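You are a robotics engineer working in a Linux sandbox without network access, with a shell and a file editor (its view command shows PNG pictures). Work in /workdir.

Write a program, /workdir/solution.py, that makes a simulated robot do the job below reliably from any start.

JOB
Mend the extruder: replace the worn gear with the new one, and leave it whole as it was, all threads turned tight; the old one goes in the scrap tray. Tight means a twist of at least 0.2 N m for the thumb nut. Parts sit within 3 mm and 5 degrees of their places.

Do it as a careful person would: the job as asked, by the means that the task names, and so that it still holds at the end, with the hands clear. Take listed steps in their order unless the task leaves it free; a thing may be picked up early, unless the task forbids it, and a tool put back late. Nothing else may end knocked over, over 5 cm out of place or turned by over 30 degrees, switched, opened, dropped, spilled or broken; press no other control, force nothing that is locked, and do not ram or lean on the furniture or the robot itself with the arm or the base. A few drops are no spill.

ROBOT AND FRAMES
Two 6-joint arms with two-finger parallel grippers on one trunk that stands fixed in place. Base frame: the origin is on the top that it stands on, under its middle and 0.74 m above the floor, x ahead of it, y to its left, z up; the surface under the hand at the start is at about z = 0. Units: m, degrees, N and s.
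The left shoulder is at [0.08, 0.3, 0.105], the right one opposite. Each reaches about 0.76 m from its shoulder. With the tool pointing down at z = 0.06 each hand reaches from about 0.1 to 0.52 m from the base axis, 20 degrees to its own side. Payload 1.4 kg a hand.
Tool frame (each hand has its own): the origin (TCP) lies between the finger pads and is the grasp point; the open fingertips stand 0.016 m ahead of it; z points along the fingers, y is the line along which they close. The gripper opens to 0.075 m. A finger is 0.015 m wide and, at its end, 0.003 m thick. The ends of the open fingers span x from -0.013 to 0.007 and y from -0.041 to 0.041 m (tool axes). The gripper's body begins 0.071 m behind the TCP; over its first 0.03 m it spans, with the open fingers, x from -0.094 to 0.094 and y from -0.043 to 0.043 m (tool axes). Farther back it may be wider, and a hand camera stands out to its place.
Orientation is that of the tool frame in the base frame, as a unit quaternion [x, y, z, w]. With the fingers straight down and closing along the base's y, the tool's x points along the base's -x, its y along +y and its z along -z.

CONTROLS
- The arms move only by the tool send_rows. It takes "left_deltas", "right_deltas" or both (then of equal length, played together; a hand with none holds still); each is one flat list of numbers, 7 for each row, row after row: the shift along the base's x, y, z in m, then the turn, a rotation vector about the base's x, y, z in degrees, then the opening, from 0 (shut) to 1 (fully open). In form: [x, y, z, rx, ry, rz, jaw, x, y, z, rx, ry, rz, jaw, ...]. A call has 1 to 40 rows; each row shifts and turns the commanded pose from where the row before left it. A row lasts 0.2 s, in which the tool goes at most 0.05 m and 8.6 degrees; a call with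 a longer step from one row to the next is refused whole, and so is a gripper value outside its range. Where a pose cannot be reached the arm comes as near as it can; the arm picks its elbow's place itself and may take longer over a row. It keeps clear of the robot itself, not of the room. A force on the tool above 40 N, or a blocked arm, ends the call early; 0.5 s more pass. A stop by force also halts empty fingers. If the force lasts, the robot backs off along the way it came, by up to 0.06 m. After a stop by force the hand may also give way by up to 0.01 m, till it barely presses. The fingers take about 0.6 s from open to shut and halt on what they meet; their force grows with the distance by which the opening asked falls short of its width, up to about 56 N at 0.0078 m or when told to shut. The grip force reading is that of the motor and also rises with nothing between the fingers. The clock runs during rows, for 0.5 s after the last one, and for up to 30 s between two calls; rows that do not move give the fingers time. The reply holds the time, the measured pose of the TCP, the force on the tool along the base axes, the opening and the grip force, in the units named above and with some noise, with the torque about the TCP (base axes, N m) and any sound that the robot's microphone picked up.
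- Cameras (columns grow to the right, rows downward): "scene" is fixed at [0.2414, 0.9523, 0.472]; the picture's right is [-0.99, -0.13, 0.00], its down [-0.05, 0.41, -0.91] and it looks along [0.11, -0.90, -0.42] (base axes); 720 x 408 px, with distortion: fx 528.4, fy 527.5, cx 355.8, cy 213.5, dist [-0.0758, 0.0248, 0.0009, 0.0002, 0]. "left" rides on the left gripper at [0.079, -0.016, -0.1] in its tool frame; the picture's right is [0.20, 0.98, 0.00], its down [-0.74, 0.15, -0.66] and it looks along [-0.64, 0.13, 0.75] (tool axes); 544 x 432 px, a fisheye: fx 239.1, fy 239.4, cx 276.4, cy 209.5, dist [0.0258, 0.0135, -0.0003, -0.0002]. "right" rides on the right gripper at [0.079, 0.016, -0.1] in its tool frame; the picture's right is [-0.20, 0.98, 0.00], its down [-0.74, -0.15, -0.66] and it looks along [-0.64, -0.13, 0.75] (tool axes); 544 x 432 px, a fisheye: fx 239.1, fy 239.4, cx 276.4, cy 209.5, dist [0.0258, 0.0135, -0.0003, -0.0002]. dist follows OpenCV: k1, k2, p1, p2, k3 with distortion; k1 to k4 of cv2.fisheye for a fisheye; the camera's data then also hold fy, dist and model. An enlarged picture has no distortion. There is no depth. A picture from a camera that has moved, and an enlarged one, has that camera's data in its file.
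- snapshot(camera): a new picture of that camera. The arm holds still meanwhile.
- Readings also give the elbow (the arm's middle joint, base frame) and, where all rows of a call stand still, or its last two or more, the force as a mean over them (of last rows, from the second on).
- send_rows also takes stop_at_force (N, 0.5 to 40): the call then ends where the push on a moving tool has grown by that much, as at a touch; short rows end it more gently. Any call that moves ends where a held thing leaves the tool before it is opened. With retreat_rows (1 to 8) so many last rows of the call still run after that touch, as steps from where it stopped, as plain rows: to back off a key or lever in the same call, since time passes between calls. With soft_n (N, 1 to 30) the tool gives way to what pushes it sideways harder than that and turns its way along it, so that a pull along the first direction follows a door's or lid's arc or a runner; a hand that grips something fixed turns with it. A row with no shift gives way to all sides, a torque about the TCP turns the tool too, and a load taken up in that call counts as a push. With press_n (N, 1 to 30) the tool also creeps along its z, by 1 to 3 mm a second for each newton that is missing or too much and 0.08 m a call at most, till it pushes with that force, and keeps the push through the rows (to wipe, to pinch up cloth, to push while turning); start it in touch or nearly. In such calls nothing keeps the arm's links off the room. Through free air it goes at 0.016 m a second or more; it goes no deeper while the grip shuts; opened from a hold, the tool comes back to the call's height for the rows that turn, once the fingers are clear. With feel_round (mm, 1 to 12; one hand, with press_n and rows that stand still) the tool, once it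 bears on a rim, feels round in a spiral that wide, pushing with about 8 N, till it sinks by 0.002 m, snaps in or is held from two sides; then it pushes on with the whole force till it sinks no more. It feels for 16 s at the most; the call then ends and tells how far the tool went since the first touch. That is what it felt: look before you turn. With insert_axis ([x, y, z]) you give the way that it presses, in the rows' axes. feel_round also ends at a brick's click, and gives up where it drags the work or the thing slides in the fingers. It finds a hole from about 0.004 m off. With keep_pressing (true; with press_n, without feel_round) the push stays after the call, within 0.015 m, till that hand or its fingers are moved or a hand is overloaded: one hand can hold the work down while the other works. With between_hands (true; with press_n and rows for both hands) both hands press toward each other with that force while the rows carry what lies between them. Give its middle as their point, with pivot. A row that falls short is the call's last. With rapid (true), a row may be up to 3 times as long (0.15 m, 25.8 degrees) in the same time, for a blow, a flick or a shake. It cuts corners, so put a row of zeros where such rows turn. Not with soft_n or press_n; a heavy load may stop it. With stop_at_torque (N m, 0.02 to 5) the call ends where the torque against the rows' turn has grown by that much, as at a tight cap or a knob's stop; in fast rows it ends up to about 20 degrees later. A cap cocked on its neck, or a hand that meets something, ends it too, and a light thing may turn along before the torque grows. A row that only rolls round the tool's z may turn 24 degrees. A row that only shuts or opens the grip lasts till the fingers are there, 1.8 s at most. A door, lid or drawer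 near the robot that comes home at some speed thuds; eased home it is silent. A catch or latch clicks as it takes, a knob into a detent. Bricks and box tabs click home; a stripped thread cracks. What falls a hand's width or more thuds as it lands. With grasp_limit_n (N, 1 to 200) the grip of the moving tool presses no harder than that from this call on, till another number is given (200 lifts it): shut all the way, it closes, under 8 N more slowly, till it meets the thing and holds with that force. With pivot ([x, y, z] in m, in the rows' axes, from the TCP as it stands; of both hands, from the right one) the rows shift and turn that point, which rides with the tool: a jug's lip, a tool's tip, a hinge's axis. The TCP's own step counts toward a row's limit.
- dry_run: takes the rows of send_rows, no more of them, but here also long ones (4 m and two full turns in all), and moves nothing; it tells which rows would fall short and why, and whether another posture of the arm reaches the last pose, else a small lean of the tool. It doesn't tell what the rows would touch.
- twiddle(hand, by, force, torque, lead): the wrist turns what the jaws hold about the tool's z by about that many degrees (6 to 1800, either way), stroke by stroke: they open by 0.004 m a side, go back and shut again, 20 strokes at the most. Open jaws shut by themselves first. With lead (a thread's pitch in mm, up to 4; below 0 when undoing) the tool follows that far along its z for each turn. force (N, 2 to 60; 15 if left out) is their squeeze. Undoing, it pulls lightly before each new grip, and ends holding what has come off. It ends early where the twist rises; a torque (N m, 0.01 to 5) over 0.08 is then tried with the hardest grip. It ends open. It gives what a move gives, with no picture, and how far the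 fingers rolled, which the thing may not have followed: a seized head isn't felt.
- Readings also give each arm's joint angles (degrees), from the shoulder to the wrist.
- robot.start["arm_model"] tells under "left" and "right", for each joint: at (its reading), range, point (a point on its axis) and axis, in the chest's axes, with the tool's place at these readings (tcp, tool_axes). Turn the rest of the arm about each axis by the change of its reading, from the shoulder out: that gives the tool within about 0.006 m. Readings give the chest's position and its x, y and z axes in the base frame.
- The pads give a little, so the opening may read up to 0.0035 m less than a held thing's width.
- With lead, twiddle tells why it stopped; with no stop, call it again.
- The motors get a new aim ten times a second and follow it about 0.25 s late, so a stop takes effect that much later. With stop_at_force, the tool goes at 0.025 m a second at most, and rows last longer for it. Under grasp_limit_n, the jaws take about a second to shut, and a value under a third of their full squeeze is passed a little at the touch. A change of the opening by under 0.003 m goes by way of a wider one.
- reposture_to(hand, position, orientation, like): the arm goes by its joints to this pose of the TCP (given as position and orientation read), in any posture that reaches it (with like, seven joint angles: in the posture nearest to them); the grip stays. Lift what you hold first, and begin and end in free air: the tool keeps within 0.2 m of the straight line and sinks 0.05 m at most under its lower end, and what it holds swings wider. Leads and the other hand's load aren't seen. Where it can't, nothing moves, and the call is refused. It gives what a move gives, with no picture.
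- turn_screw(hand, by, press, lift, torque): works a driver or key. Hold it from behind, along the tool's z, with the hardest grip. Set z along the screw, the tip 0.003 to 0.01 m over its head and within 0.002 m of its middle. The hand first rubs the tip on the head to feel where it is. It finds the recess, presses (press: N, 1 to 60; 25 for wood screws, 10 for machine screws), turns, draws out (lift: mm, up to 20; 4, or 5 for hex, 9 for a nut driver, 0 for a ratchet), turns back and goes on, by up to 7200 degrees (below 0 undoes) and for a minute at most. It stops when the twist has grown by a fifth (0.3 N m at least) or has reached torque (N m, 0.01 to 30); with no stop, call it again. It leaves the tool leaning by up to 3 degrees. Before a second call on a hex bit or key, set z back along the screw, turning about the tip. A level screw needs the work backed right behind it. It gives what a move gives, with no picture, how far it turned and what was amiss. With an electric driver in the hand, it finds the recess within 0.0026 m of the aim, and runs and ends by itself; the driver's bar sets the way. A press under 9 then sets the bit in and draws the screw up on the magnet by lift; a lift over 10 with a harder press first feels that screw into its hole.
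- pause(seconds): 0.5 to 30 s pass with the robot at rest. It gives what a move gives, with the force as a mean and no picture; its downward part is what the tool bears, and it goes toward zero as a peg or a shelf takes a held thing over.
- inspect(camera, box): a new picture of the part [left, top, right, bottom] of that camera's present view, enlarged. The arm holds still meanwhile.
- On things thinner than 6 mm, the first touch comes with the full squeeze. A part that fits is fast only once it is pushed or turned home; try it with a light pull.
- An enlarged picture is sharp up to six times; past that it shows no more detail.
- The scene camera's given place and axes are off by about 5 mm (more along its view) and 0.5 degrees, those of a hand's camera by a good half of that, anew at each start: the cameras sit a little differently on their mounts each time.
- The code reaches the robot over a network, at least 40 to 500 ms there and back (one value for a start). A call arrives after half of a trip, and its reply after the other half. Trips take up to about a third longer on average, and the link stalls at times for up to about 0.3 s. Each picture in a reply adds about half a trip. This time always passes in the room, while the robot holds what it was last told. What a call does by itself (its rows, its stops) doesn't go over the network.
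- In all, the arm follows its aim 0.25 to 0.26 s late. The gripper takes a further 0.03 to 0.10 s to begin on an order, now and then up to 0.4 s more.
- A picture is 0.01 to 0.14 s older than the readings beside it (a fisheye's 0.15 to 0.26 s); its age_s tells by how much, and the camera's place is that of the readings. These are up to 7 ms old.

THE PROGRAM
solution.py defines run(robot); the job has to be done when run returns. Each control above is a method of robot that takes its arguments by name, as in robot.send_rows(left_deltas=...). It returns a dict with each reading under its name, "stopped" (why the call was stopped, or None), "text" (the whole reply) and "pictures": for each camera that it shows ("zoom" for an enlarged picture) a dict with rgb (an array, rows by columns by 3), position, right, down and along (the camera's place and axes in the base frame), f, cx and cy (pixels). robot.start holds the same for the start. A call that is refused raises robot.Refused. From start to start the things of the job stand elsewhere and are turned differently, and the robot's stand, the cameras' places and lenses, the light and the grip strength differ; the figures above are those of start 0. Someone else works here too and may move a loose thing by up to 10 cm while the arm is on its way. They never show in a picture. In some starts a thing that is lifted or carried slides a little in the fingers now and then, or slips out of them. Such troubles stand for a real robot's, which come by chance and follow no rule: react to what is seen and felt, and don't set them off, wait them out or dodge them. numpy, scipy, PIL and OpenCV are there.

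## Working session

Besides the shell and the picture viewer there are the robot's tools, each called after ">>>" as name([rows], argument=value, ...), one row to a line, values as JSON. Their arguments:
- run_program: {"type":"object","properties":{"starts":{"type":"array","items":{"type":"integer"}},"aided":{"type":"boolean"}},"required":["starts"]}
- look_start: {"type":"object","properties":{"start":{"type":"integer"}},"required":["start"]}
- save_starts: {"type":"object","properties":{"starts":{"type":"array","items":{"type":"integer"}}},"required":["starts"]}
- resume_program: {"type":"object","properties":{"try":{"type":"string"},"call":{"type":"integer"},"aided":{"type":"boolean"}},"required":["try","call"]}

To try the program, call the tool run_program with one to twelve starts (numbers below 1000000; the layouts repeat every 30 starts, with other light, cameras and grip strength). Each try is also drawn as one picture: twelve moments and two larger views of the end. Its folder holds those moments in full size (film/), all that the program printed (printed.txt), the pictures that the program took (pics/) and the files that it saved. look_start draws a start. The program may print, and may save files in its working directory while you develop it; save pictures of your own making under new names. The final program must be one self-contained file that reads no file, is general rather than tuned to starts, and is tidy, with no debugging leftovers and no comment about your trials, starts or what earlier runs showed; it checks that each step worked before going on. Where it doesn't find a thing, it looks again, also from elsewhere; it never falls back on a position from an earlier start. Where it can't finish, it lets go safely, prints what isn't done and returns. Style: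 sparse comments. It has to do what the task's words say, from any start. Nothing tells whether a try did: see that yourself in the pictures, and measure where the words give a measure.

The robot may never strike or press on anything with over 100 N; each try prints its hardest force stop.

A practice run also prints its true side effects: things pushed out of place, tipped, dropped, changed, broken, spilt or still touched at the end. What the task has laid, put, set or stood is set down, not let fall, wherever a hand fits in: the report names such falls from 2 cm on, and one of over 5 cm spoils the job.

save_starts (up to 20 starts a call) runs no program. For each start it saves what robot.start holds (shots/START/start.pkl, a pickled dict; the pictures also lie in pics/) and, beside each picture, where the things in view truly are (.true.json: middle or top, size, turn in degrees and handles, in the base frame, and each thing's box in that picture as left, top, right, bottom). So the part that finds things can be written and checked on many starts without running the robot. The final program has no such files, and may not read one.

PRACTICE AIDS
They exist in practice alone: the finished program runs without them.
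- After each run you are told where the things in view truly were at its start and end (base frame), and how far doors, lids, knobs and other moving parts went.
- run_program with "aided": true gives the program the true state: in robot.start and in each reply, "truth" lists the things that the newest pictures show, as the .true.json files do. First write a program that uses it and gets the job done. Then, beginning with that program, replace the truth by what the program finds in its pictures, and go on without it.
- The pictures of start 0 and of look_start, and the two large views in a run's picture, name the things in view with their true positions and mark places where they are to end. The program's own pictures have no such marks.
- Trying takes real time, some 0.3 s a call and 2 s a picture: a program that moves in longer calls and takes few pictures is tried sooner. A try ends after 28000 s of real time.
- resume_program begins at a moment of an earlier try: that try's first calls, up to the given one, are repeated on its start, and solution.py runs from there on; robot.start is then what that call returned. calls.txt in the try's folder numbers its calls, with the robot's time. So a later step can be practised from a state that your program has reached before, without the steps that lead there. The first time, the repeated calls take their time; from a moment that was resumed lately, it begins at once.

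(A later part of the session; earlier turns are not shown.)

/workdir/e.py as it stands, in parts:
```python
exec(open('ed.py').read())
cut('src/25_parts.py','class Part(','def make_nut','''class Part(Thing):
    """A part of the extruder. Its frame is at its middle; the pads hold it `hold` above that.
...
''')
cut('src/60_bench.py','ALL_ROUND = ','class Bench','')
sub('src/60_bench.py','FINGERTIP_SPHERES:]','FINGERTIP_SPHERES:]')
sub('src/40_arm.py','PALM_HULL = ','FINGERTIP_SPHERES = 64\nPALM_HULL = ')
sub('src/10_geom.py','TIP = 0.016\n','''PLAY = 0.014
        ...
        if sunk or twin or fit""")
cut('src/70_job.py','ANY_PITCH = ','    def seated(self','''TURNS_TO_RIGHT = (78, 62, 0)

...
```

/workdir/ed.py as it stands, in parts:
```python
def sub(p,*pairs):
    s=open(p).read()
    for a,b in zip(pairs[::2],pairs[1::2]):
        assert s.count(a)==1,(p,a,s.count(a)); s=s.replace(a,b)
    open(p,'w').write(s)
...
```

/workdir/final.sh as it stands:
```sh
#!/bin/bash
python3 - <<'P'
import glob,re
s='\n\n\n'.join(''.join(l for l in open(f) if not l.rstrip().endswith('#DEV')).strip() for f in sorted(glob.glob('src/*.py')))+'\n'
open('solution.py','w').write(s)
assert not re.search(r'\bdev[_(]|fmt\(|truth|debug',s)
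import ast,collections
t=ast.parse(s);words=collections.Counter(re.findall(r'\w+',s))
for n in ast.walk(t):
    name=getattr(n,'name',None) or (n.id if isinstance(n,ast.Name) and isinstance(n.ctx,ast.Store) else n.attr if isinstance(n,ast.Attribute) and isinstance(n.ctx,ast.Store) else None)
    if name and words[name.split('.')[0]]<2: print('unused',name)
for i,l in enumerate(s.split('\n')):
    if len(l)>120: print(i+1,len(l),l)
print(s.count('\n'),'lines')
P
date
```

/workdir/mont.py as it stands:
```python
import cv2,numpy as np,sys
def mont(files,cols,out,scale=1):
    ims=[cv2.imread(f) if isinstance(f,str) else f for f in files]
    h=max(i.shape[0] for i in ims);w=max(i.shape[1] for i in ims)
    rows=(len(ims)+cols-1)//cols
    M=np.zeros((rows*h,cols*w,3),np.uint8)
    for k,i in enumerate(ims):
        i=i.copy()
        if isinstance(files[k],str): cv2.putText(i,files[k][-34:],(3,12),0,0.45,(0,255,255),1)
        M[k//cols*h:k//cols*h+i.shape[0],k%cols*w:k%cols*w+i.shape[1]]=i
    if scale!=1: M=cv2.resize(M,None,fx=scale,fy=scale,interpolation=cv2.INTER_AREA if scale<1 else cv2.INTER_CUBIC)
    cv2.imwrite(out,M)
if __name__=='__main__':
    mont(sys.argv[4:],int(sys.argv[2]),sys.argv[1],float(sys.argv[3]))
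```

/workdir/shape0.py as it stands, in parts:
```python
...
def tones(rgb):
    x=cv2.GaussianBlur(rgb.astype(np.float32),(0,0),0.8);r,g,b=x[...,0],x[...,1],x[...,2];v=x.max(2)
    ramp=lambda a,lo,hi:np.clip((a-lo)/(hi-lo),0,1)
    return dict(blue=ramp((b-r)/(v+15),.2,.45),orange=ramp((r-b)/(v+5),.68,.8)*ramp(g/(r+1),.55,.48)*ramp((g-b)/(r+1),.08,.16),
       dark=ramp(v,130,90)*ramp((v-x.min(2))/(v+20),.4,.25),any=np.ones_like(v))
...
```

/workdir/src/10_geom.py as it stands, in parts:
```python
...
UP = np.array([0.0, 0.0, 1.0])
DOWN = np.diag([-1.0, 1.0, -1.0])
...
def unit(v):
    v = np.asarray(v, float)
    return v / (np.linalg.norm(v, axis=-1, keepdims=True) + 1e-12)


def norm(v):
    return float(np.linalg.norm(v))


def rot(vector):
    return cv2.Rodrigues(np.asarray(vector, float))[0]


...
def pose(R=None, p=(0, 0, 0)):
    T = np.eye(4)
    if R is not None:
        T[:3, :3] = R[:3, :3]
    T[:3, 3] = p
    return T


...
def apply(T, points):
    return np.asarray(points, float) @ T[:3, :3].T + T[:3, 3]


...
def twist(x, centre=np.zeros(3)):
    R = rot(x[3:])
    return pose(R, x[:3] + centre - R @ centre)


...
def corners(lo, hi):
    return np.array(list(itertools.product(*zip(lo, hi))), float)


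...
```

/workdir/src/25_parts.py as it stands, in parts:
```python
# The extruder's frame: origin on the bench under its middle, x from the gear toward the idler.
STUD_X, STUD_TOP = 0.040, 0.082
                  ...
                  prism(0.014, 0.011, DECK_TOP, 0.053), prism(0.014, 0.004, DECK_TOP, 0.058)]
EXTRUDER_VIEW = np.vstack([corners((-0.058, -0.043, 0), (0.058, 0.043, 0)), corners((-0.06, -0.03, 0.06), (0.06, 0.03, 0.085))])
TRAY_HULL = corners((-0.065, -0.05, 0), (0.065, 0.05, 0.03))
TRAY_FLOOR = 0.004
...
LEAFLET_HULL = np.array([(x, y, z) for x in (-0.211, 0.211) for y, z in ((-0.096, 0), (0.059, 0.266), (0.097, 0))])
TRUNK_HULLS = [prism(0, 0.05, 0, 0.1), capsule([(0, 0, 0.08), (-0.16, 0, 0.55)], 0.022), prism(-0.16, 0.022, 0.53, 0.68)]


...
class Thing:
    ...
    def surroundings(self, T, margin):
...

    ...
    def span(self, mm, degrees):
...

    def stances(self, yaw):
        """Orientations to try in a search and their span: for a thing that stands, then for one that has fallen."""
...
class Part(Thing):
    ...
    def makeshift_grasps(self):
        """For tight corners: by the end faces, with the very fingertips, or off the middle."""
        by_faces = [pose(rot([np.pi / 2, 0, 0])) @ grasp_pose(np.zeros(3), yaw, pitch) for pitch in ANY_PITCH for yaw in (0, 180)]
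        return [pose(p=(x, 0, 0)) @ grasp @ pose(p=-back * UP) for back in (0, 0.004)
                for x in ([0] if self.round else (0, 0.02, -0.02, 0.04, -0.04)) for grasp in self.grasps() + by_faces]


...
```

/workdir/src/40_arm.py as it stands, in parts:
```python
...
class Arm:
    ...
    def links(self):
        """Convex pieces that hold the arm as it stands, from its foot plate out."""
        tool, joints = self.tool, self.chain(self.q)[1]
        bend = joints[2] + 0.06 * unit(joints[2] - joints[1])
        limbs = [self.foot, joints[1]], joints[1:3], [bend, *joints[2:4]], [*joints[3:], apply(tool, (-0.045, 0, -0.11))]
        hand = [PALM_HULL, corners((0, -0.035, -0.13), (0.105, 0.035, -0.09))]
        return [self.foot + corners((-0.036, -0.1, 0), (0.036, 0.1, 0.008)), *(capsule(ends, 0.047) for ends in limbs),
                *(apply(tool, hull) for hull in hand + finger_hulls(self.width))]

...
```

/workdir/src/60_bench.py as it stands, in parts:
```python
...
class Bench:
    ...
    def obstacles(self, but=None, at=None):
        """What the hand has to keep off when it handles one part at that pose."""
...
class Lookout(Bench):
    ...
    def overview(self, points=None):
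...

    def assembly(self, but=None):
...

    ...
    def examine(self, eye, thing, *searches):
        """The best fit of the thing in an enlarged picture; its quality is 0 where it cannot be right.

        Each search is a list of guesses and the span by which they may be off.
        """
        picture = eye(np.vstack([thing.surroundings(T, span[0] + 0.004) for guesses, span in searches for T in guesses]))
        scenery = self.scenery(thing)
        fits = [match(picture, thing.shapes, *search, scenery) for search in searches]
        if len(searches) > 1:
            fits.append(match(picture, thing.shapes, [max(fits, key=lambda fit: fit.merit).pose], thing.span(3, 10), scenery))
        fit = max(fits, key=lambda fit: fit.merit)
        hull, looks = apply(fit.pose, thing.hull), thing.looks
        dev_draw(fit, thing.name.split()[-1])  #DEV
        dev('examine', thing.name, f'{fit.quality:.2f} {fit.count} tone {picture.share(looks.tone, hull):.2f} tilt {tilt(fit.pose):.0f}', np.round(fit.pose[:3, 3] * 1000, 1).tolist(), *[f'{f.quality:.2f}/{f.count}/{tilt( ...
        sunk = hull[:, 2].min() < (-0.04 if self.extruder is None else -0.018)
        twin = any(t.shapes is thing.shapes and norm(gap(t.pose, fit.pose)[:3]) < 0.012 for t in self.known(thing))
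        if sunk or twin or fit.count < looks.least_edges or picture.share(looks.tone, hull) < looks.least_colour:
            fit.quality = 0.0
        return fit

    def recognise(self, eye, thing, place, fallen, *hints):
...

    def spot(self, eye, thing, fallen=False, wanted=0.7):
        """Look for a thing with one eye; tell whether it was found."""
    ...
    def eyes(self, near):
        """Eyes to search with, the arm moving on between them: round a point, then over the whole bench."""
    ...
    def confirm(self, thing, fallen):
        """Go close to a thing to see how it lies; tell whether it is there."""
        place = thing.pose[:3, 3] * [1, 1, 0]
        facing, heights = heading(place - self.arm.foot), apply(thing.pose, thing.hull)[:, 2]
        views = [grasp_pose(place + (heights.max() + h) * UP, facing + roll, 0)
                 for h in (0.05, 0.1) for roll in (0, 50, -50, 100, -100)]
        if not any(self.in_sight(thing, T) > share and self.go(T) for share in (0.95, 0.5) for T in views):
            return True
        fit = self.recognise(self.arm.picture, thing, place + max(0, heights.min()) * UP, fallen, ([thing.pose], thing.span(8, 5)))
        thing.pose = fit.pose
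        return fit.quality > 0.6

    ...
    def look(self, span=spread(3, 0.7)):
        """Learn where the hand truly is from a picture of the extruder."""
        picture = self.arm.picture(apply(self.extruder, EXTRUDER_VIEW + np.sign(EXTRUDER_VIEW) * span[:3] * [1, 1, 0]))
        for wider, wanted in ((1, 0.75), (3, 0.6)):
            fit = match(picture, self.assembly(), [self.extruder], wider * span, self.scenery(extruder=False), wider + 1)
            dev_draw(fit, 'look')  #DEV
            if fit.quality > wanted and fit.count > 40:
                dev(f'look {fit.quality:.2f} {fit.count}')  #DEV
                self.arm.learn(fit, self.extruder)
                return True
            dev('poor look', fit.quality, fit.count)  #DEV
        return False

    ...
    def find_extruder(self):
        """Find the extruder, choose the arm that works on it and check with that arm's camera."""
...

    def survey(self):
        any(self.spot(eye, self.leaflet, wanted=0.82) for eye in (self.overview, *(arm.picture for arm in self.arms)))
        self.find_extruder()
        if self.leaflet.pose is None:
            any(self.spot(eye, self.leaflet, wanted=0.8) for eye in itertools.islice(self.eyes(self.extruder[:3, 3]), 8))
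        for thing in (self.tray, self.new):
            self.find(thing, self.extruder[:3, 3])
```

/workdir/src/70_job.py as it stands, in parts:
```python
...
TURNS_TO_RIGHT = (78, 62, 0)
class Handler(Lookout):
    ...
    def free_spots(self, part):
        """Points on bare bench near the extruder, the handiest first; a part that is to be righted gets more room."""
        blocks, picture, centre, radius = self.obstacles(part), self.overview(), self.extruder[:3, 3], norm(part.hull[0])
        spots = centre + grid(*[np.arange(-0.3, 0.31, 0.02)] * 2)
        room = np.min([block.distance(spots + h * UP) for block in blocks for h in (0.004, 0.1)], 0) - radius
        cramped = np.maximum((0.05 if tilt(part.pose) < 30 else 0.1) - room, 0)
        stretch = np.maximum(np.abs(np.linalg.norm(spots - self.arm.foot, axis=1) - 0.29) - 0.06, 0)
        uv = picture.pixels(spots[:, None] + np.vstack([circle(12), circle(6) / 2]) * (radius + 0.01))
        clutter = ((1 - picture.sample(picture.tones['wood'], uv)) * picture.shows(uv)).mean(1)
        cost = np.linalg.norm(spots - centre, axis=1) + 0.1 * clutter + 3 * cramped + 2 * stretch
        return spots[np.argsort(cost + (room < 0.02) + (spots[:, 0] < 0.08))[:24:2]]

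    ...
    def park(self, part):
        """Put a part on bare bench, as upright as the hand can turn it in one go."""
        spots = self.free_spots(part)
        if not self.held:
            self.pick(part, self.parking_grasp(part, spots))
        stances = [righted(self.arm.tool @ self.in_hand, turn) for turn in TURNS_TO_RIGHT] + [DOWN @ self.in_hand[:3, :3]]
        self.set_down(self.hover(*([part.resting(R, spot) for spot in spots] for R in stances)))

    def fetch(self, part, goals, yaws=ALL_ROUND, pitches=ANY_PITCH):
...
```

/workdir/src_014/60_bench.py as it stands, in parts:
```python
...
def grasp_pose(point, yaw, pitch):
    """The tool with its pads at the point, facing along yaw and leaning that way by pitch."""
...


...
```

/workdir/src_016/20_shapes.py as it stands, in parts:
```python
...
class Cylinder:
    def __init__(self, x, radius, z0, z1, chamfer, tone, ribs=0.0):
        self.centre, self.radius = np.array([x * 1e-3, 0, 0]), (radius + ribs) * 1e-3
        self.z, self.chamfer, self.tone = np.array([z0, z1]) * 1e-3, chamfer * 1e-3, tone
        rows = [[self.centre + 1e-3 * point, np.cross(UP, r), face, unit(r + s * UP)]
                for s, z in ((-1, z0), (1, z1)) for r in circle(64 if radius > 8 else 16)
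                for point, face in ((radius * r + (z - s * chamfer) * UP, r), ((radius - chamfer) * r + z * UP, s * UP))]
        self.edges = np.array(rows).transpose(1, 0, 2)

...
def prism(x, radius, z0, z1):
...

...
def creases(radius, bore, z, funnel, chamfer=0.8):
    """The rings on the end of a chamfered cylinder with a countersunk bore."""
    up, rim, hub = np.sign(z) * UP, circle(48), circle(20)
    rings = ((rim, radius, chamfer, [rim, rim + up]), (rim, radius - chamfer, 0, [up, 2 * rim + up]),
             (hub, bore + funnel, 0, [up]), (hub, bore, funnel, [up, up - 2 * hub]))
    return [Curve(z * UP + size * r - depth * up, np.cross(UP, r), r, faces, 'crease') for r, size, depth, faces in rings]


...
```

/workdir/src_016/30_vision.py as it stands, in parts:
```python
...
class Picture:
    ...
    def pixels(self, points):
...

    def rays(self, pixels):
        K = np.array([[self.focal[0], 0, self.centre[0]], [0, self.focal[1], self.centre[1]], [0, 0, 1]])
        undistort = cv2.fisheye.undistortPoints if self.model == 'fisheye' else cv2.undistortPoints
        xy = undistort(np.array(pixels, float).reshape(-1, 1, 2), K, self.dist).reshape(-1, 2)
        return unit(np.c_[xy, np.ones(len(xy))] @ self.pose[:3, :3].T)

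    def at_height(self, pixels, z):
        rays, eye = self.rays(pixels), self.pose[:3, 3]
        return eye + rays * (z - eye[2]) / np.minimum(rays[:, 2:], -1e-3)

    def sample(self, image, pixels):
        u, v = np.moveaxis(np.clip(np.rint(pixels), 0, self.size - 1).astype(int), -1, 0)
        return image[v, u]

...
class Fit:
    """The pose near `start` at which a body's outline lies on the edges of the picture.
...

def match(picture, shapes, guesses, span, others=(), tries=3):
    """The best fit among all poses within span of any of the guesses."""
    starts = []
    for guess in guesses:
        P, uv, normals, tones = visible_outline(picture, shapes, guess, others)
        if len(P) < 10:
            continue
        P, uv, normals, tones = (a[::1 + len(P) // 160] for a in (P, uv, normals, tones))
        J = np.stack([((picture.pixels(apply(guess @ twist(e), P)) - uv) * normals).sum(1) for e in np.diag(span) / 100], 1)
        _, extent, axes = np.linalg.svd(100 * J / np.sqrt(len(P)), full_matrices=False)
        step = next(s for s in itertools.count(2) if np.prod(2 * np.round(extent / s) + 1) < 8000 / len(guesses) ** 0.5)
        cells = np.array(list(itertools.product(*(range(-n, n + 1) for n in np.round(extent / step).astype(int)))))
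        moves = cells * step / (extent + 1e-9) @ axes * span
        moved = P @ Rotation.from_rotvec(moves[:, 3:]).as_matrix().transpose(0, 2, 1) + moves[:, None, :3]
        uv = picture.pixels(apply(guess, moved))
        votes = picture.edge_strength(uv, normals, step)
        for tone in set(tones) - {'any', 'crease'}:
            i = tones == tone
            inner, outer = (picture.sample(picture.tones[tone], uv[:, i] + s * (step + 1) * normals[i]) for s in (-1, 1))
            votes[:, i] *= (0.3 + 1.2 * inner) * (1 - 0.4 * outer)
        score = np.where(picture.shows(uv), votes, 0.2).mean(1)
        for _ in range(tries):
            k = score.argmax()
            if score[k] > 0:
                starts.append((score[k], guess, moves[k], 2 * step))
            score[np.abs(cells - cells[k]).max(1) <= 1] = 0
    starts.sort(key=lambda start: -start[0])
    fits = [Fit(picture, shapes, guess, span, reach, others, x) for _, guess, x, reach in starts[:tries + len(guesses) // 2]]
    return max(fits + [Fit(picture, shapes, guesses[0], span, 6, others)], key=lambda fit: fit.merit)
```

```bash
cd /workdir && cat > /tmp/p.py <<'E'
exec(open('ed.py').read())
sub('src/20_shapes.py','''        rows = [[self.centre + 1e-3 * point, np.cross(UP, r), face, unit(r + s * UP)]
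''','''        rows = [[self.centre + 1e-3 * (size * r + height * UP), np.cross(UP, r), face, unit(r + s * UP)]
''','''                for point, face in ((radius * r + (z - s * chamfer) * UP, r), ((radius - chamfer) * r + z * UP, s * UP))]''',
'''                for size, height, face in ((radius, z - s * chamfer, r), (radius - chamfer, z, s * UP))]''',
'''r, faces, 'crease') for r, size, depth, faces in rings]''','''r, faces, 'crease')
            for r, size, depth, faces in rings]''')
sub('src/25_parts.py','''(0.058, 0.043, 0)), corners(''','''(0.058, 0.043, 0)),
                           corners(''','''0.55)], 0.022), prism(''','''0.55)], 0.022),
               prism(''',
'''        by_faces = [pose(rot([np.pi / 2, 0, 0])) @ grasp_pose(np.zeros(3), yaw, pitch) for pitch in ANY_PITCH for yaw in (0, 180)]
''','''        by_faces = [pose(rot([np.pi / 2, 0, 0])) @ grasp_pose(np.zeros(3), yaw, pitch)
                    for pitch in ANY_PITCH for yaw in (0, 180)]
''','''# The extruder's frame:''','''# ---------------------------------------------------------------- the things on the bench

# The extruder's frame:''')
sub('src/30_vision.py','''    def at_height(self, pixels, z):
        rays, eye = self.rays(pixels), self.pose[:3, 3]
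        return eye + rays * (z - eye[2]) / np.minimum(rays[:, 2:], -1e-3)

''','','''        J = np.stack([((picture.pixels(apply(guess @ twist(e), P)) - uv) * normals).sum(1) for e in np.diag(span) / 100], 1)
        _, extent, axes = np.linalg.svd(100 * J / np.sqrt(len(P)), full_matrices=False)
''','''        nudged = np.array([picture.pixels(apply(guess @ twist(e), P)) for e in np.diag(span) / 100])
        J = 100 * ((nudged - uv) * normals).sum(2).T
        _, extent, axes = np.linalg.svd(J / np.sqrt(len(P)), full_matrices=False)
''','''            i = tones == tone
            inner, outer = (picture.sample(picture.tones[tone], uv[:, i] + s * (step + 1) * normals[i]) for s in (-1, 1))
''','''            i, image = tones == tone, picture.tones[tone]
            inner, outer = (picture.sample(image, uv[:, i] + s * (step + 1) * normals[i]) for s in (-1, 1))
''','''    starts.sort(key=lambda start: -start[0])
    fits = [Fit(picture, shapes, guess, span, reach, others, x) for _, guess, x, reach in starts[:tries + len(guesses) // 2]]
''','''    starts = sorted(starts, key=lambda start: -start[0])[:tries + len(guesses) // 2]
    fits = [Fit(picture, shapes, guess, span, reach, others, x) for _, guess, x, reach in starts]
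''')
sub('src/40_arm.py','''        limbs = [self.foot, joints[1]], joints[1:3], [bend, *joints[2:4]], [*joints[3:], apply(tool, (-0.045, 0, -0.11))]
''','''        flange = apply(tool, (-0.045, 0, -0.11))
        limbs = [self.foot, joints[1]], joints[1:3], [bend, *joints[2:4]], [*joints[3:], flange]
''')
sub('src/60_bench.py','''        picture = eye(np.vstack([thing.surroundings(T, span[0] + 0.004) for guesses, span in searches for T in guesses]))
        scenery = self.scenery(thing)
''','''        region = np.vstack([thing.surroundings(T, span[0] + 0.004) for guesses, span in searches for T in guesses])
        picture, scenery = eye(region), self.scenery(thing)
''','''            fits.append(match(picture, thing.shapes, [max(fits, key=lambda fit: fit.merit).pose], thing.span(3, 10), scenery))
        fit = max(fits, key=lambda fit: fit.merit)
''','''            fits.append(match(picture, thing.shapes, [best_of(fits).pose], thing.span(3, 10), scenery))
        fit = best_of(fits)
''','''        fit = self.recognise(self.arm.picture, thing, place + max(0, heights.min()) * UP, fallen, ([thing.pose], thing.span(8, 5)))
''','''        as_sighted = [thing.pose], thing.span(8, 5)
        fit = self.recognise(self.arm.picture, thing, place + max(0, heights.min()) * UP, fallen, as_sighted)
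''','''        for wider, wanted in ((1, 0.75), (3, 0.6)):
            fit = match(picture, self.assembly(), [self.extruder], wider * span, self.scenery(extruder=False), wider + 1)
''','''        shapes, scenery = self.assembly(), self.scenery(extruder=False)
        for wider, wanted in ((1, 0.75), (3, 0.6)):
            fit = match(picture, shapes, [self.extruder], wider * span, scenery, wider + 1)
''','''        any(self.spot(eye, self.leaflet, wanted=0.82) for eye in (self.overview, *(arm.picture for arm in self.arms)))
        self.find_extruder()
        if self.leaflet.pose is None:
            any(self.spot(eye, self.leaflet, wanted=0.8) for eye in itertools.islice(self.eyes(self.extruder[:3, 3]), 8))
''','''        self.find_leaflet([self.overview, *(arm.picture for arm in self.arms)], 0.82)
        self.find_extruder()
        self.find_leaflet(itertools.islice(self.eyes(self.extruder[:3, 3]), 8), 0.8)
''','''    def survey(self):
''','''    def find_leaflet(self, eyes, wanted):
        return self.leaflet.pose is not None or any(self.spot(eye, self.leaflet, wanted=wanted) for eye in eyes)

    def survey(self):
''')
sub('src/30_vision.py','''def match(picture''','''def best_of(fits):
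    return max(fits, key=lambda fit: fit.merit)


def match(picture''','''    return max(fits + [Fit(picture, shapes, guesses[0], span, 6, others)], key=lambda fit: fit.merit)''','''    return best_of(fits + [Fit(picture, shapes, guesses[0], span, 6, others)])''')
sub('src/70_job.py','''        blocks, picture, centre, radius = self.obstacles(part), self.overview(), self.extruder[:3, 3], norm(part.hull[0])
''','''        blocks, picture = self.obstacles(part), self.overview()
        centre, radius = self.extruder[:3, 3], norm(part.hull[0])
''','''for turn in TURNS_TO_RIGHT] + [DOWN @ self.in_hand[:3, :3]]
''','''for turn in TURNS_TO_RIGHT]
        stances.append(DOWN @ self.in_hand[:3, :3])
''')
E
python3 /tmp/p.py; grep -n "\.rays(" src/*.py; ./final.sh; ls runs/017_start8/*leaflet*; python3 - <<'E'
import cv2,glob
f=sorted(glob.glob('/workdir/runs/017_start15/pics/*_left.png'));print(f[-6:])
E
```

```text
unused numpy
1636 lines
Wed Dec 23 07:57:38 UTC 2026
runs/017_start8/f001_2_leaflet.jpg
['/workdir/runs/017_start15/pics/227_left.png', '/workdir/runs/017_start15/pics/233_left.png', '/workdir/runs/017_start15/pics/239_left.png', '/workdir/runs/017_start15/pics/246_left.png', '/workdir/runs/017_start15/pics/252_left.png', '/workdir/runs/017_start15/pics/258_left.png']
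```

```bash
cd /workdir && python3 - <<'E'
exec(open('ed.py').read())
s=open('src/30_vision.py').read();a=s.index('    def rays(self');b=s.index('    def sample(')
open('src/30_vision.py','w').write(s[:a]+s[b:])
import textwrap
open('off.py','a').write(textwrap.dedent(s[a:b])+'Picture.rays=rays\n')
E
./final.sh; python3 mont.py v/a.jpg 2 1 runs/017_start{8,15,23,14}/f001_*leaflet.jpg
```

```text
unused numpy
1630 lines
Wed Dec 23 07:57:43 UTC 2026
```

View /workdir/v/a.jpg

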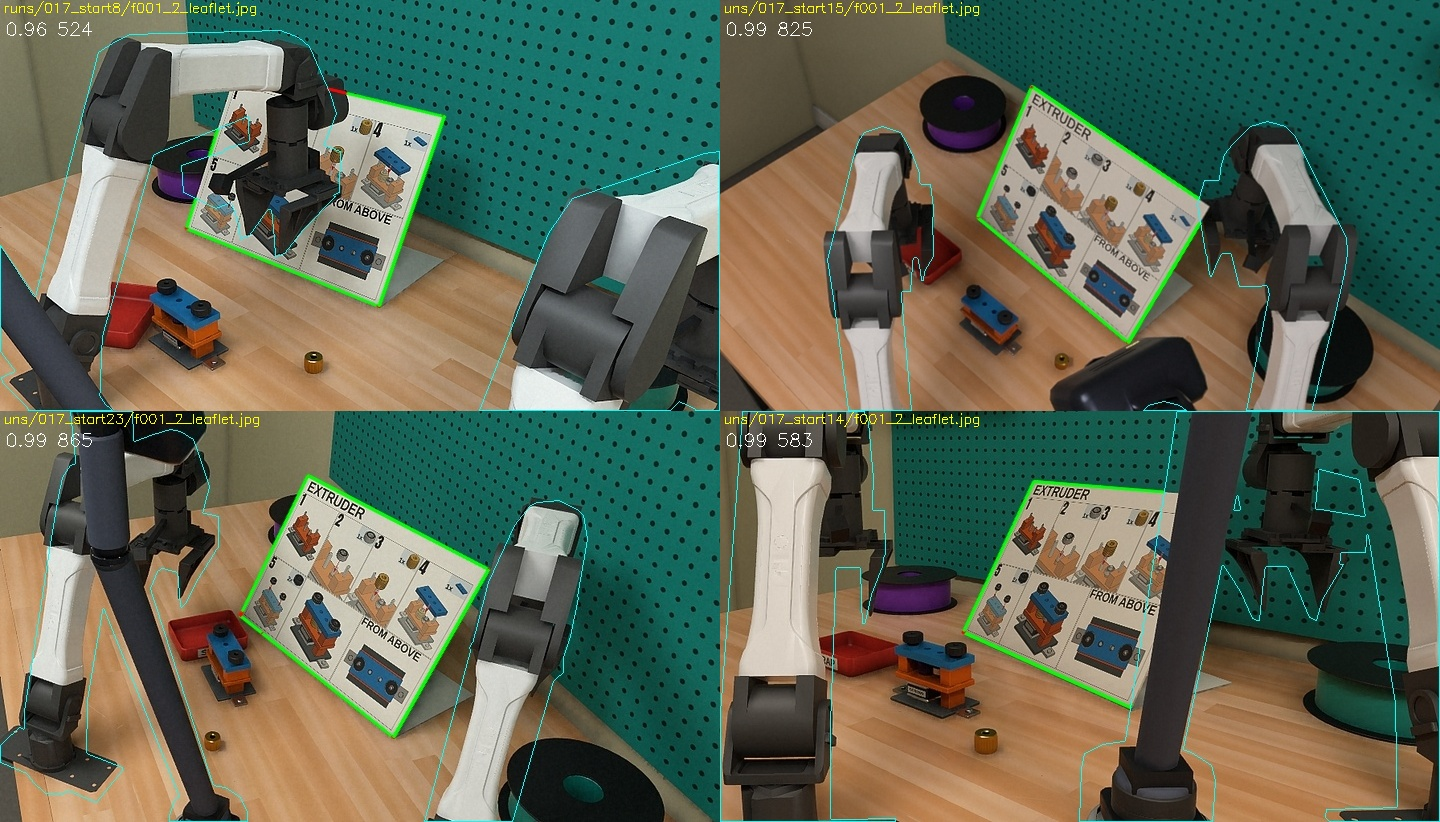

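```bash
cd /workdir; cp -r src src_019; cp solution.py sol_019.py; sed -n '/def plan_grasp/,/def take(/p' solution.py
```

```text
    def plan_grasp(self, part, grasps, goals, yaws=ALL_ROUND):
        """The grasp that best suits both where the part is and a goal; None where none does."""
        here = above(part.pose, max(0, -apply(part.pose, part.hull)[:, 2].min()))
        blocks, options, there, best = self.obstacles(part, here), [], {}, (-np.inf, None)
        for grasp in grasps:
            T, ease = here @ grasp, self.ease(part, here, grasp, blocks)
            if ease > -np.inf:
                awkward = (180 - tilt(T)) / 60 + 3 * abs(T[2, 1]) + 20 * norm(grasp[:3, 3])
                options.append((ease - awkward + (part.mounted or self.in_sight(part, above(T, 0.04))), grasp))
        for ease, grasp in sorted(options, key=lambda option: -option[0]):
            if ease + 2.1 <= best[0]:
                break
            case = tuple(((goals[0] @ grasp)[2] if part.round else grasp.ravel()).round(4))
            if case not in there:
                there[case] = self.placing(part, grasp, goals, yaws)[0]
            if ease + there[case] > best[0]:
                best = ease + there[case], grasp
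        return best[1]

    def take(self, part):
```

>>> run_program(starts=[108,112,125,110,116,119,124,120,121,129,102,107])

```text
start 108: the program ran to its end; ended at 737 s after 348 calls; force stops 0; side effects: none; picture: runs/019_start108/film.png
truly, at the start (base frame, m): new gear middle [0.323, 0.03, 0.011], turned -136.0 degrees; extruder cover middle [0.354, 0.141, 0.066], turned -135.0 degrees; thumb nut middle [0.382, 0.17, 0.079], turned -135.0 degrees; thumb nut middle [0.325, 0.113, 0.079], turned -135.0 degrees; worn gear middle [0.362, 0.15, 0.049], turned -135.0 degrees; scrap tray top [0.53, 0.276, 0.004], turned -135.0 degrees; scrap tray middle [0.53, 0.276, 0.015], turned -135.0 degrees; filament reel middle [0.29, -0.431, 0.033], turned -135.0 degrees; leaflet middle [0.57, -0.046, 0.133], turned -124.0 degrees
truly, at the end (base frame, m): extruder cover middle [0.354, 0.141, 0.066], turned -135.0 degrees; thumb nut middle [0.382, 0.17, 0.079], turned 43.0 degrees; thumb nut middle [0.325, 0.113, 0.079], turned 46.0 degrees; worn gear middle [0.531, 0.275, 0.015], turned 60.0 degrees; scrap tray top [0.53, 0.276, 0.004], turned -135.0 degrees; scrap tray middle [0.53, 0.276, 0.015], turned -135.0 degrees; filament reel middle [0.29, -0.431, 0.033], turned -135.0 degrees; leaflet middle [0.57, -0.046, 0.133], turned -124.0 degrees
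The extruder is mended.

start 112: the program ran to its end; ended at 902 s after 353 calls; force stops 0; side effects: none; picture: runs/019_start112/film.png
truly, at the start (base frame, m): idler bearing middle [0.293, -0.081, 0.049], turned -45.0 degrees; new gear middle [0.351, -0.205, 0.011], turned -73.0 degrees; extruder cover middle [0.283, -0.071, 0.066], turned -45.0 degrees; thumb nut middle [0.255, -0.042, 0.079], turned -45.0 degrees; thumb nut middle [0.311, -0.099, 0.079], turned -45.0 degrees; worn gear middle [0.274, -0.062, 0.049], turned -45.0 degrees; filament reel middle [0.219, 0.502, 0.033], turned -45.0 degrees; leaflet middle [0.542, 0.111, 0.133], turned -35.0 degrees; scrap tray middle [0.178, -0.001, 0.015], turned 76.0 degrees; small spool middle [0.339, 0.495, 0.527], turned -45.0 degrees
truly, at the end (base frame, m): idler bearing middle [0.293, -0.081, 0.049], turned -45.0 degrees; new gear middle [0.274, -0.062, 0.049], turned -132.0 degrees; extruder cover middle [0.283, -0.071, 0.066], turned -45.0 degrees; thumb nut middle [0.255, -0.042, 0.079], turned 138.0 degrees; thumb nut middle [0.311, -0.099, 0.079], turned 131.0 degrees; worn gear middle [0.18, 0.0, 0.015], turned 75.0 degrees; scrap tray top [0.178, -0.001, 0.004], turned 76.0 degrees; filament reel middle [0.219, 0.502, 0.033], turned -45.0 degrees; leaflet middle [0.542, 0.111, 0.133], turned -35.0 degrees; scrap tray middle [0.178, -0.001, 0.015], turned 76.0 degrees; small spool middle [0.339, 0.495, 0.527], turned -45.0 degrees
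The extruder is mended.

start 125: the program ran to its end; ended at 811 s after 357 calls; force stops 0; side effects: none; picture: runs/019_start125/film.png
truly, at the start (base frame, m): new gear middle [0.278, 0.192, 0.011], turned 124.0 degrees; extruder cover middle [0.389, 0.177, 0.066], turned -135.0 degrees; thumb nut middle [0.417, 0.205, 0.079], turned -135.0 degrees; thumb nut middle [0.361, 0.148, 0.079], turned -135.0 degrees; worn gear middle [0.397, 0.185, 0.049], turned -135.0 degrees; scrap tray top [0.566, 0.311, 0.004], turned -135.0 degrees; filament reel middle [0.325, -0.396, 0.033], turned -135.0 degrees; scrap tray middle [0.566, 0.311, 0.015], turned -135.0 degrees; leaflet middle [0.583, -0.036, 0.133], turned -151.0 degrees
truly, at the end (base frame, m): new gear middle [0.397, 0.185, 0.049], turned -41.0 degrees; extruder cover middle [0.389, 0.177, 0.066], turned -135.0 degrees; thumb nut middle [0.417, 0.205, 0.079], turned 42.0 degrees; thumb nut middle [0.361, 0.148, 0.079], turned 37.0 degrees; worn gear middle [0.566, 0.31, 0.015], turned 180.0 degrees; scrap tray top [0.566, 0.311, 0.004], turned -135.0 degrees; filament reel middle [0.325, -0.396, 0.033], turned -135.0 degrees; scrap tray middle [0.566, 0.311, 0.015], turned -135.0 degrees; leaflet middle [0.583, -0.036, 0.133], turned -151.0 degrees
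The extruder is mended.

start 110: the program ran to its end; ended at 933 s after 353 calls; force stops 0; side effects: none; picture: runs/019_start110/film.png
truly, at the start (base frame, m): new gear middle [0.326, -0.211, 0.011], turned 34.0 degrees; extruder cover middle [0.283, -0.071, 0.066], turned -45.0 degrees; thumb nut middle [0.255, -0.042, 0.079], turned -45.0 degrees; thumb nut middle [0.311, -0.099, 0.079], turned -45.0 degrees; worn gear middle [0.274, -0.062, 0.049], turned -45.0 degrees; leaflet middle [0.461, 0.073, 0.133], turned -46.0 degrees; filament reel middle [0.219, 0.502, 0.033], turned -45.0 degrees; scrap tray middle [0.215, 0.048, 0.015], turned -147.0 degrees
truly, at the end (base frame, m): new gear middle [0.275, -0.062, 0.049], turned -42.0 degrees; extruder cover middle [0.283, -0.07, 0.066], turned -45.0 degrees; thumb nut middle [0.255, -0.042, 0.079], turned 123.0 degrees; thumb nut middle [0.311, -0.099, 0.079], turned 131.0 degrees; worn gear middle [0.219, 0.049, 0.015], turned 30.0 degrees; leaflet middle [0.461, 0.073, 0.133], turned -46.0 degrees; filament reel middle [0.219, 0.502, 0.033], turned -45.0 degrees; scrap tray middle [0.215, 0.048, 0.015], turned -147.0 degrees
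The extruder is mended.

start 116: the program ran to its end; ended at 799 s after 374 calls; force stops 0; side effects: none; picture: runs/019_start116/film.png
truly, at the start (base frame, m): new gear middle [0.298, -0.163, 0.011], turned -170.0 degrees; extruder cover middle [0.424, -0.212, 0.066], turned -45.0 degrees; thumb nut middle [0.396, -0.184, 0.079], turned -45.0 degrees; thumb nut middle [0.453, -0.24, 0.079], turned -45.0 degrees; worn gear middle [0.416, -0.204, 0.049], turned -45.0 degrees; scrap tray top [0.29, -0.035, 0.004], turned -45.0 degrees; filament reel middle [0.361, 0.361, 0.033], turned -45.0 degrees; scrap tray middle [0.29, -0.035, 0.015], turned -45.0 degrees; leaflet middle [0.625, -0.008, 0.133], turned -38.0 degrees
truly, at the end (base frame, m): new gear middle [0.416, -0.204, 0.049], turned 60.0 degrees; extruder cover middle [0.425, -0.212, 0.066], turned -45.0 degrees; thumb nut middle [0.396, -0.184, 0.079], turned 139.0 degrees; thumb nut middle [0.453, -0.24, 0.079], turned -75.0 degrees; worn gear middle [0.29, -0.036, 0.015], turned 45.0 degrees; scrap tray top [0.29, -0.035, 0.004], turned -45.0 degrees; filament reel middle [0.361, 0.361, 0.033], turned -45.0 degrees; scrap tray middle [0.29, -0.035, 0.015], turned -45.0 degrees; leaflet middle [0.625, -0.008, 0.133], turned -38.0 degrees
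The extruder is mended.

start 119: the program ran to its end; ended at 769 s after 356 calls; force stops 0; side effects: none; picture: runs/019_start119/film.png
truly, at the start (base frame, m): new gear middle [0.498, -0.324, 0.011], turned 78.0 degrees; extruder cover middle [0.424, -0.212, 0.066], turned -45.0 degrees; thumb nut middle [0.396, -0.184, 0.079], turned -45.0 degrees; thumb nut middle [0.453, -0.24, 0.079], turned -45.0 degrees; worn gear middle [0.416, -0.204, 0.049], turned -45.0 degrees; scrap tray top [0.29, -0.035, 0.004], turned -45.0 degrees; filament reel middle [0.361, 0.361, 0.033], turned -45.0 degrees; scrap tray middle [0.29, -0.035, 0.015], turned -45.0 degrees; leaflet middle [0.675, -0.112, 0.133], turned -58.0 degrees; small spool middle [0.481, 0.354, 0.527], turned -45.0 degrees; small spool middle [0.361, 0.474, 0.527], turned -45.0 degrees
truly, at the end (base frame, m): new gear middle [0.416, -0.204, 0.049], turned 124.0 degrees; extruder cover middle [0.424, -0.213, 0.066], turned -45.0 degrees; thumb nut middle [0.396, -0.184, 0.079], turned 116.0 degrees; thumb nut middle [0.453, -0.24, 0.079], turned 133.0 degrees; worn gear middle [0.291, -0.035, 0.015], turned 135.0 degrees; scrap tray top [0.29, -0.035, 0.004], turned -45.0 degrees; filament reel middle [0.361, 0.361, 0.033], turned -45.0 degrees; scrap tray middle [0.29, -0.035, 0.015], turned -45.0 degrees; leaflet middle [0.675, -0.112, 0.133], turned -58.0 degrees; small spool middle [0.481, 0.354, 0.527], turned -45.0 degrees; small spool middle [0.361, 0.474, 0.527], turned -45.0 degrees
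The extruder is mended.

start 124: the program ran to its end; ended at 795 s after 359 calls; force stops 0; side effects: none; picture: runs/019_start124/film.png
truly, at the start (base frame, m): new gear middle [0.322, 0.038, 0.011], turned -103.0 degrees; extruder cover middle [0.389, 0.177, 0.066], turned -135.0 degrees; thumb nut middle [0.417, 0.205, 0.079], turned -135.0 degrees; thumb nut middle [0.361, 0.148, 0.079], turned -135.0 degrees; worn gear middle [0.397, 0.185, 0.049], turned -135.0 degrees; scrap tray top [0.566, 0.311, 0.004], turned -135.0 degrees; filament reel middle [0.325, -0.396, 0.033], turned -135.0 degrees; scrap tray middle [0.566, 0.311, 0.015], turned -135.0 degrees; leaflet middle [0.533, -0.032, 0.133], turned -143.0 degrees
truly, at the end (base frame, m): idler bearing middle [0.379, 0.167, 0.049], turned -135.0 degrees; new gear middle [0.398, 0.185, 0.049], turned -177.0 degrees; extruder cover middle [0.389, 0.177, 0.066], turned -135.0 degrees; thumb nut middle [0.417, 0.205, 0.079], turned -68.0 degrees; thumb nut middle [0.361, 0.148, 0.079], turned 45.0 degrees; worn gear middle [0.547, 0.29, 0.015], turned 31.0 degrees; filament reel middle [0.325, -0.396, 0.033], turned -135.0 degrees; scrap tray middle [0.566, 0.311, 0.015], turned -135.0 degrees; leaflet middle [0.533, -0.032, 0.133], turned -143.0 degrees
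Trying again: the second thumb nut is not where it was.
The extruder is mended.

start 120: the program ran to its end; ended at 849 s after 351 calls; force stops 0; side effects: none; picture: runs/019_start120/film.png
truly, at the start (base frame, m): idler bearing middle [0.308, 0.167, 0.049], turned -135.0 degrees; new gear middle [0.356, 0.325, 0.011], turned 90.0 degrees; extruder cover middle [0.318, 0.177, 0.066], turned -135.0 degrees; thumb nut middle [0.346, 0.205, 0.079], turned -135.0 degrees; thumb nut middle [0.29, 0.148, 0.079], turned -135.0 degrees; worn gear middle [0.327, 0.185, 0.049], turned -135.0 degrees; scrap tray top [0.431, 0.176, 0.004], turned -116.0 degrees; filament reel middle [0.255, -0.396, 0.033], turned -135.0 degrees; scrap tray middle [0.431, 0.176, 0.015], turned -116.0 degrees; leaflet middle [0.578, -0.023, 0.133], turned -135.0 degrees
truly, at the end (base frame, m): idler bearing middle [0.308, 0.167, 0.049], turned -135.0 degrees; new gear middle [0.327, 0.185, 0.049], turned -44.0 degrees; extruder cover middle [0.319, 0.176, 0.066], turned -135.0 degrees; thumb nut middle [0.346, 0.205, 0.079], turned 42.0 degrees; thumb nut middle [0.29, 0.148, 0.079], turned 53.0 degrees; worn gear middle [0.43, 0.176, 0.015], turned 60.0 degrees; scrap tray top [0.431, 0.176, 0.004], turned -116.0 degrees; filament reel middle [0.255, -0.396, 0.033], turned -135.0 degrees; scrap tray middle [0.431, 0.176, 0.015], turned -116.0 degrees; leaflet middle [0.578, -0.023, 0.133], turned -135.0 degrees
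The extruder is mended.

start 121: the program ran to its end; ended at 782 s after 353 calls; force stops 0; side effects: none; picture: runs/019_start121/film.png
truly, at the start (base frame, m): idler bearing middle [0.344, 0.132, 0.049], turned -135.0 degrees; new gear middle [0.285, 0.2, 0.011], turned -117.0 degrees; extruder cover middle [0.354, 0.141, 0.066], turned -135.0 degrees; thumb nut middle [0.382, 0.17, 0.079], turned -135.0 degrees; thumb nut middle [0.325, 0.113, 0.079], turned -135.0 degrees; worn gear middle [0.362, 0.15, 0.049], turned -135.0 degrees; scrap tray top [0.53, 0.276, 0.004], turned -135.0 degrees; scrap tray middle [0.53, 0.276, 0.015], turned -135.0 degrees; filament reel middle [0.29, -0.431, 0.033], turned -135.0 degrees; leaflet middle [0.585, 0.004, 0.133], turned -128.0 degrees
truly, at the end (base frame, m): idler bearing middle [0.344, 0.132, 0.049], turned -135.0 degrees; new gear middle [0.362, 0.15, 0.049], turned 63.0 degrees; extruder cover middle [0.354, 0.141, 0.066], turned -135.0 degrees; thumb nut middle [0.382, 0.17, 0.079], turned 25.0 degrees; thumb nut middle [0.325, 0.113, 0.079], turned 48.0 degrees; worn gear middle [0.533, 0.275, 0.015], turned 165.0 degrees; scrap tray top [0.53, 0.276, 0.004], turned -135.0 degrees; scrap tray middle [0.53, 0.276, 0.015], turned -135.0 degrees; filament reel middle [0.29, -0.431, 0.033], turned -135.0 degrees; leaflet middle [0.585, 0.004, 0.133], turned -128.0 degrees
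The extruder is mended.

start 129: the program ran to its end; ended at 819 s after 362 calls; force stops 0; side effects: none; picture: runs/019_start129/film.png
truly, at the start (base frame, m): idler bearing middle [0.434, -0.222, 0.049], turned -45.0 degrees; new gear middle [0.443, -0.09, 0.011], turned 15.0 degrees; extruder cover middle [0.424, -0.212, 0.066], turned -45.0 degrees; thumb nut middle [0.396, -0.184, 0.079], turned -45.0 degrees; thumb nut middle [0.453, -0.24, 0.079], turned -45.0 degrees; worn gear middle [0.416, -0.204, 0.049], turned -45.0 degrees; scrap tray top [0.29, -0.035, 0.004], turned -45.0 degrees; filament reel middle [0.361, 0.361, 0.033], turned -45.0 degrees; scrap tray middle [0.29, -0.035, 0.015], turned -45.0 degrees; leaflet middle [0.619, -0.013, 0.133], turned -34.0 degrees; small spool middle [0.481, 0.354, 0.527], turned -45.0 degrees
truly, at the end (base frame, m): new gear middle [0.416, -0.204, 0.049], turned -1.0 degrees; extruder cover middle [0.424, -0.213, 0.066], turned -45.0 degrees; thumb nut middle [0.396, -0.184, 0.079], turned 150.0 degrees; thumb nut middle [0.453, -0.24, 0.079], turned 133.0 degrees; worn gear middle [0.29, -0.035, 0.015], turned 135.0 degrees; scrap tray top [0.29, -0.035, 0.004], turned -45.0 degrees; filament reel middle [0.361, 0.361, 0.033], turned -45.0 degrees; scrap tray middle [0.29, -0.035, 0.015], turned -45.0 degrees; leaflet middle [0.619, -0.013, 0.133], turned -34.0 degrees; small spool middle [0.481, 0.354, 0.527], turned -45.0 degrees
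Trying again: the new gear is not where it was.
The extruder is mended.

start 102: the program ran to its end; ended at 874 s after 366 calls; force stops 0; side effects: none; picture: runs/019_start102/film.png
truly, at the start (base frame, m): new gear middle [0.189, -0.19, 0.011], turned 77.0 degrees; extruder cover middle [0.283, 0.071, 0.066], turned -135.0 degrees; thumb nut middle [0.311, 0.099, 0.079], turned -135.0 degrees; thumb nut middle [0.255, 0.042, 0.079], turned -135.0 degrees; worn gear middle [0.291, 0.079, 0.049], turned -135.0 degrees; scrap tray top [0.46, 0.205, 0.004], turned -135.0 degrees; scrap tray middle [0.46, 0.205, 0.015], turned -135.0 degrees; filament reel middle [0.219, -0.502, 0.033], turned -135.0 degrees; leaflet middle [0.521, -0.129, 0.133], turned -116.0 degrees
truly, at the end (base frame, m): idler bearing middle [0.273, 0.061, 0.049], turned -135.0 degrees; new gear middle [0.292, 0.079, 0.049], turned 33.0 degrees; extruder cover middle [0.282, 0.071, 0.066], turned -135.0 degrees; thumb nut middle [0.311, 0.099, 0.079], turned 53.0 degrees; thumb nut middle [0.255, 0.042, 0.079], turned 41.0 degrees; worn gear middle [0.462, 0.205, 0.015], turned 45.0 degrees; scrap tray top [0.46, 0.205, 0.004], turned -135.0 degrees; scrap tray middle [0.46, 0.205, 0.015], turned -135.0 degrees; filament reel middle [0.219, -0.502, 0.033], turned -135.0 degrees; leaflet middle [0.521, -0.129, 0.133], turned -116.0 degrees
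Trying again: the arm was stopped (stopped in row 13 (left hand): the held thing left the tool; the commanded pose is now the measured one).
The extruder is mended.

start 107: the program ran to its end; ended at 775 s after 354 calls; force stops 0; side effects: none; picture: runs/019_start107/film.png
truly, at the start (base frame, m): new gear middle [0.161, 0.077, 0.011], turned 6.0 degrees; extruder cover middle [0.283, 0.071, 0.066], turned -135.0 degrees; thumb nut middle [0.311, 0.099, 0.079], turned -135.0 degrees; thumb nut middle [0.255, 0.042, 0.079], turned -135.0 degrees; worn gear middle [0.291, 0.079, 0.049], turned -135.0 degrees; scrap tray top [0.46, 0.205, 0.004], turned -135.0 degrees; scrap tray middle [0.46, 0.205, 0.015], turned -135.0 degrees; filament reel middle [0.219, -0.502, 0.033], turned -135.0 degrees; leaflet middle [0.559, -0.062, 0.133], turned -125.0 degrees
truly, at the end (base frame, m): new gear middle [0.292, 0.079, 0.049], turned -55.0 degrees; extruder cover middle [0.283, 0.071, 0.066], turned -135.0 degrees; thumb nut middle [0.311, 0.099, 0.079], turned 41.0 degrees; thumb nut middle [0.255, 0.042, 0.079], turned 38.0 degrees; worn gear middle [0.46, 0.204, 0.015], turned 45.0 degrees; scrap tray top [0.46, 0.205, 0.004], turned -135.0 degrees; scrap tray middle [0.46, 0.205, 0.015], turned -135.0 degrees; filament reel middle [0.219, -0.502, 0.033], turned -135.0 degrees; leaflet middle [0.559, -0.062, 0.133], turned -125.0 degrees
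The extruder is mended.
```

```bash
cd /workdir; ls runs/019_start108/pics/*.png | sort -t/ -k4 -n | tail -32 | xargs -n1 basename | tr '\n' ' '; python3 mont.py v/a.jpg 6 0.45 $(ls runs/019_start108/pics/*.png | sort -t/ -k4 -n | tail -30)
```

```text
211_zoom.png 217_zoom.png 219_zoom.png 220_zoom.png 223_zoom.png 224_zoom.png 229_zoom.png 240_zoom.png 243_zoom.png 249_zoom.png 251_zoom.png 252_zoom.png 255_zoom.png 256_zoom.png 261_zoom.png 272_zoom.png 275_zoom.png 280_zoom.png 282_zoom.png 283_zoom.png 287_zoom.png 288_zoom.png 293_zoom.png 332_zoom.png 336_zoom.png 341_zoom.png 343_zoom.png 344_zoom.png 347_zoom.png 348_zoom.png 353_zoom.png 392_zoom.png 
```

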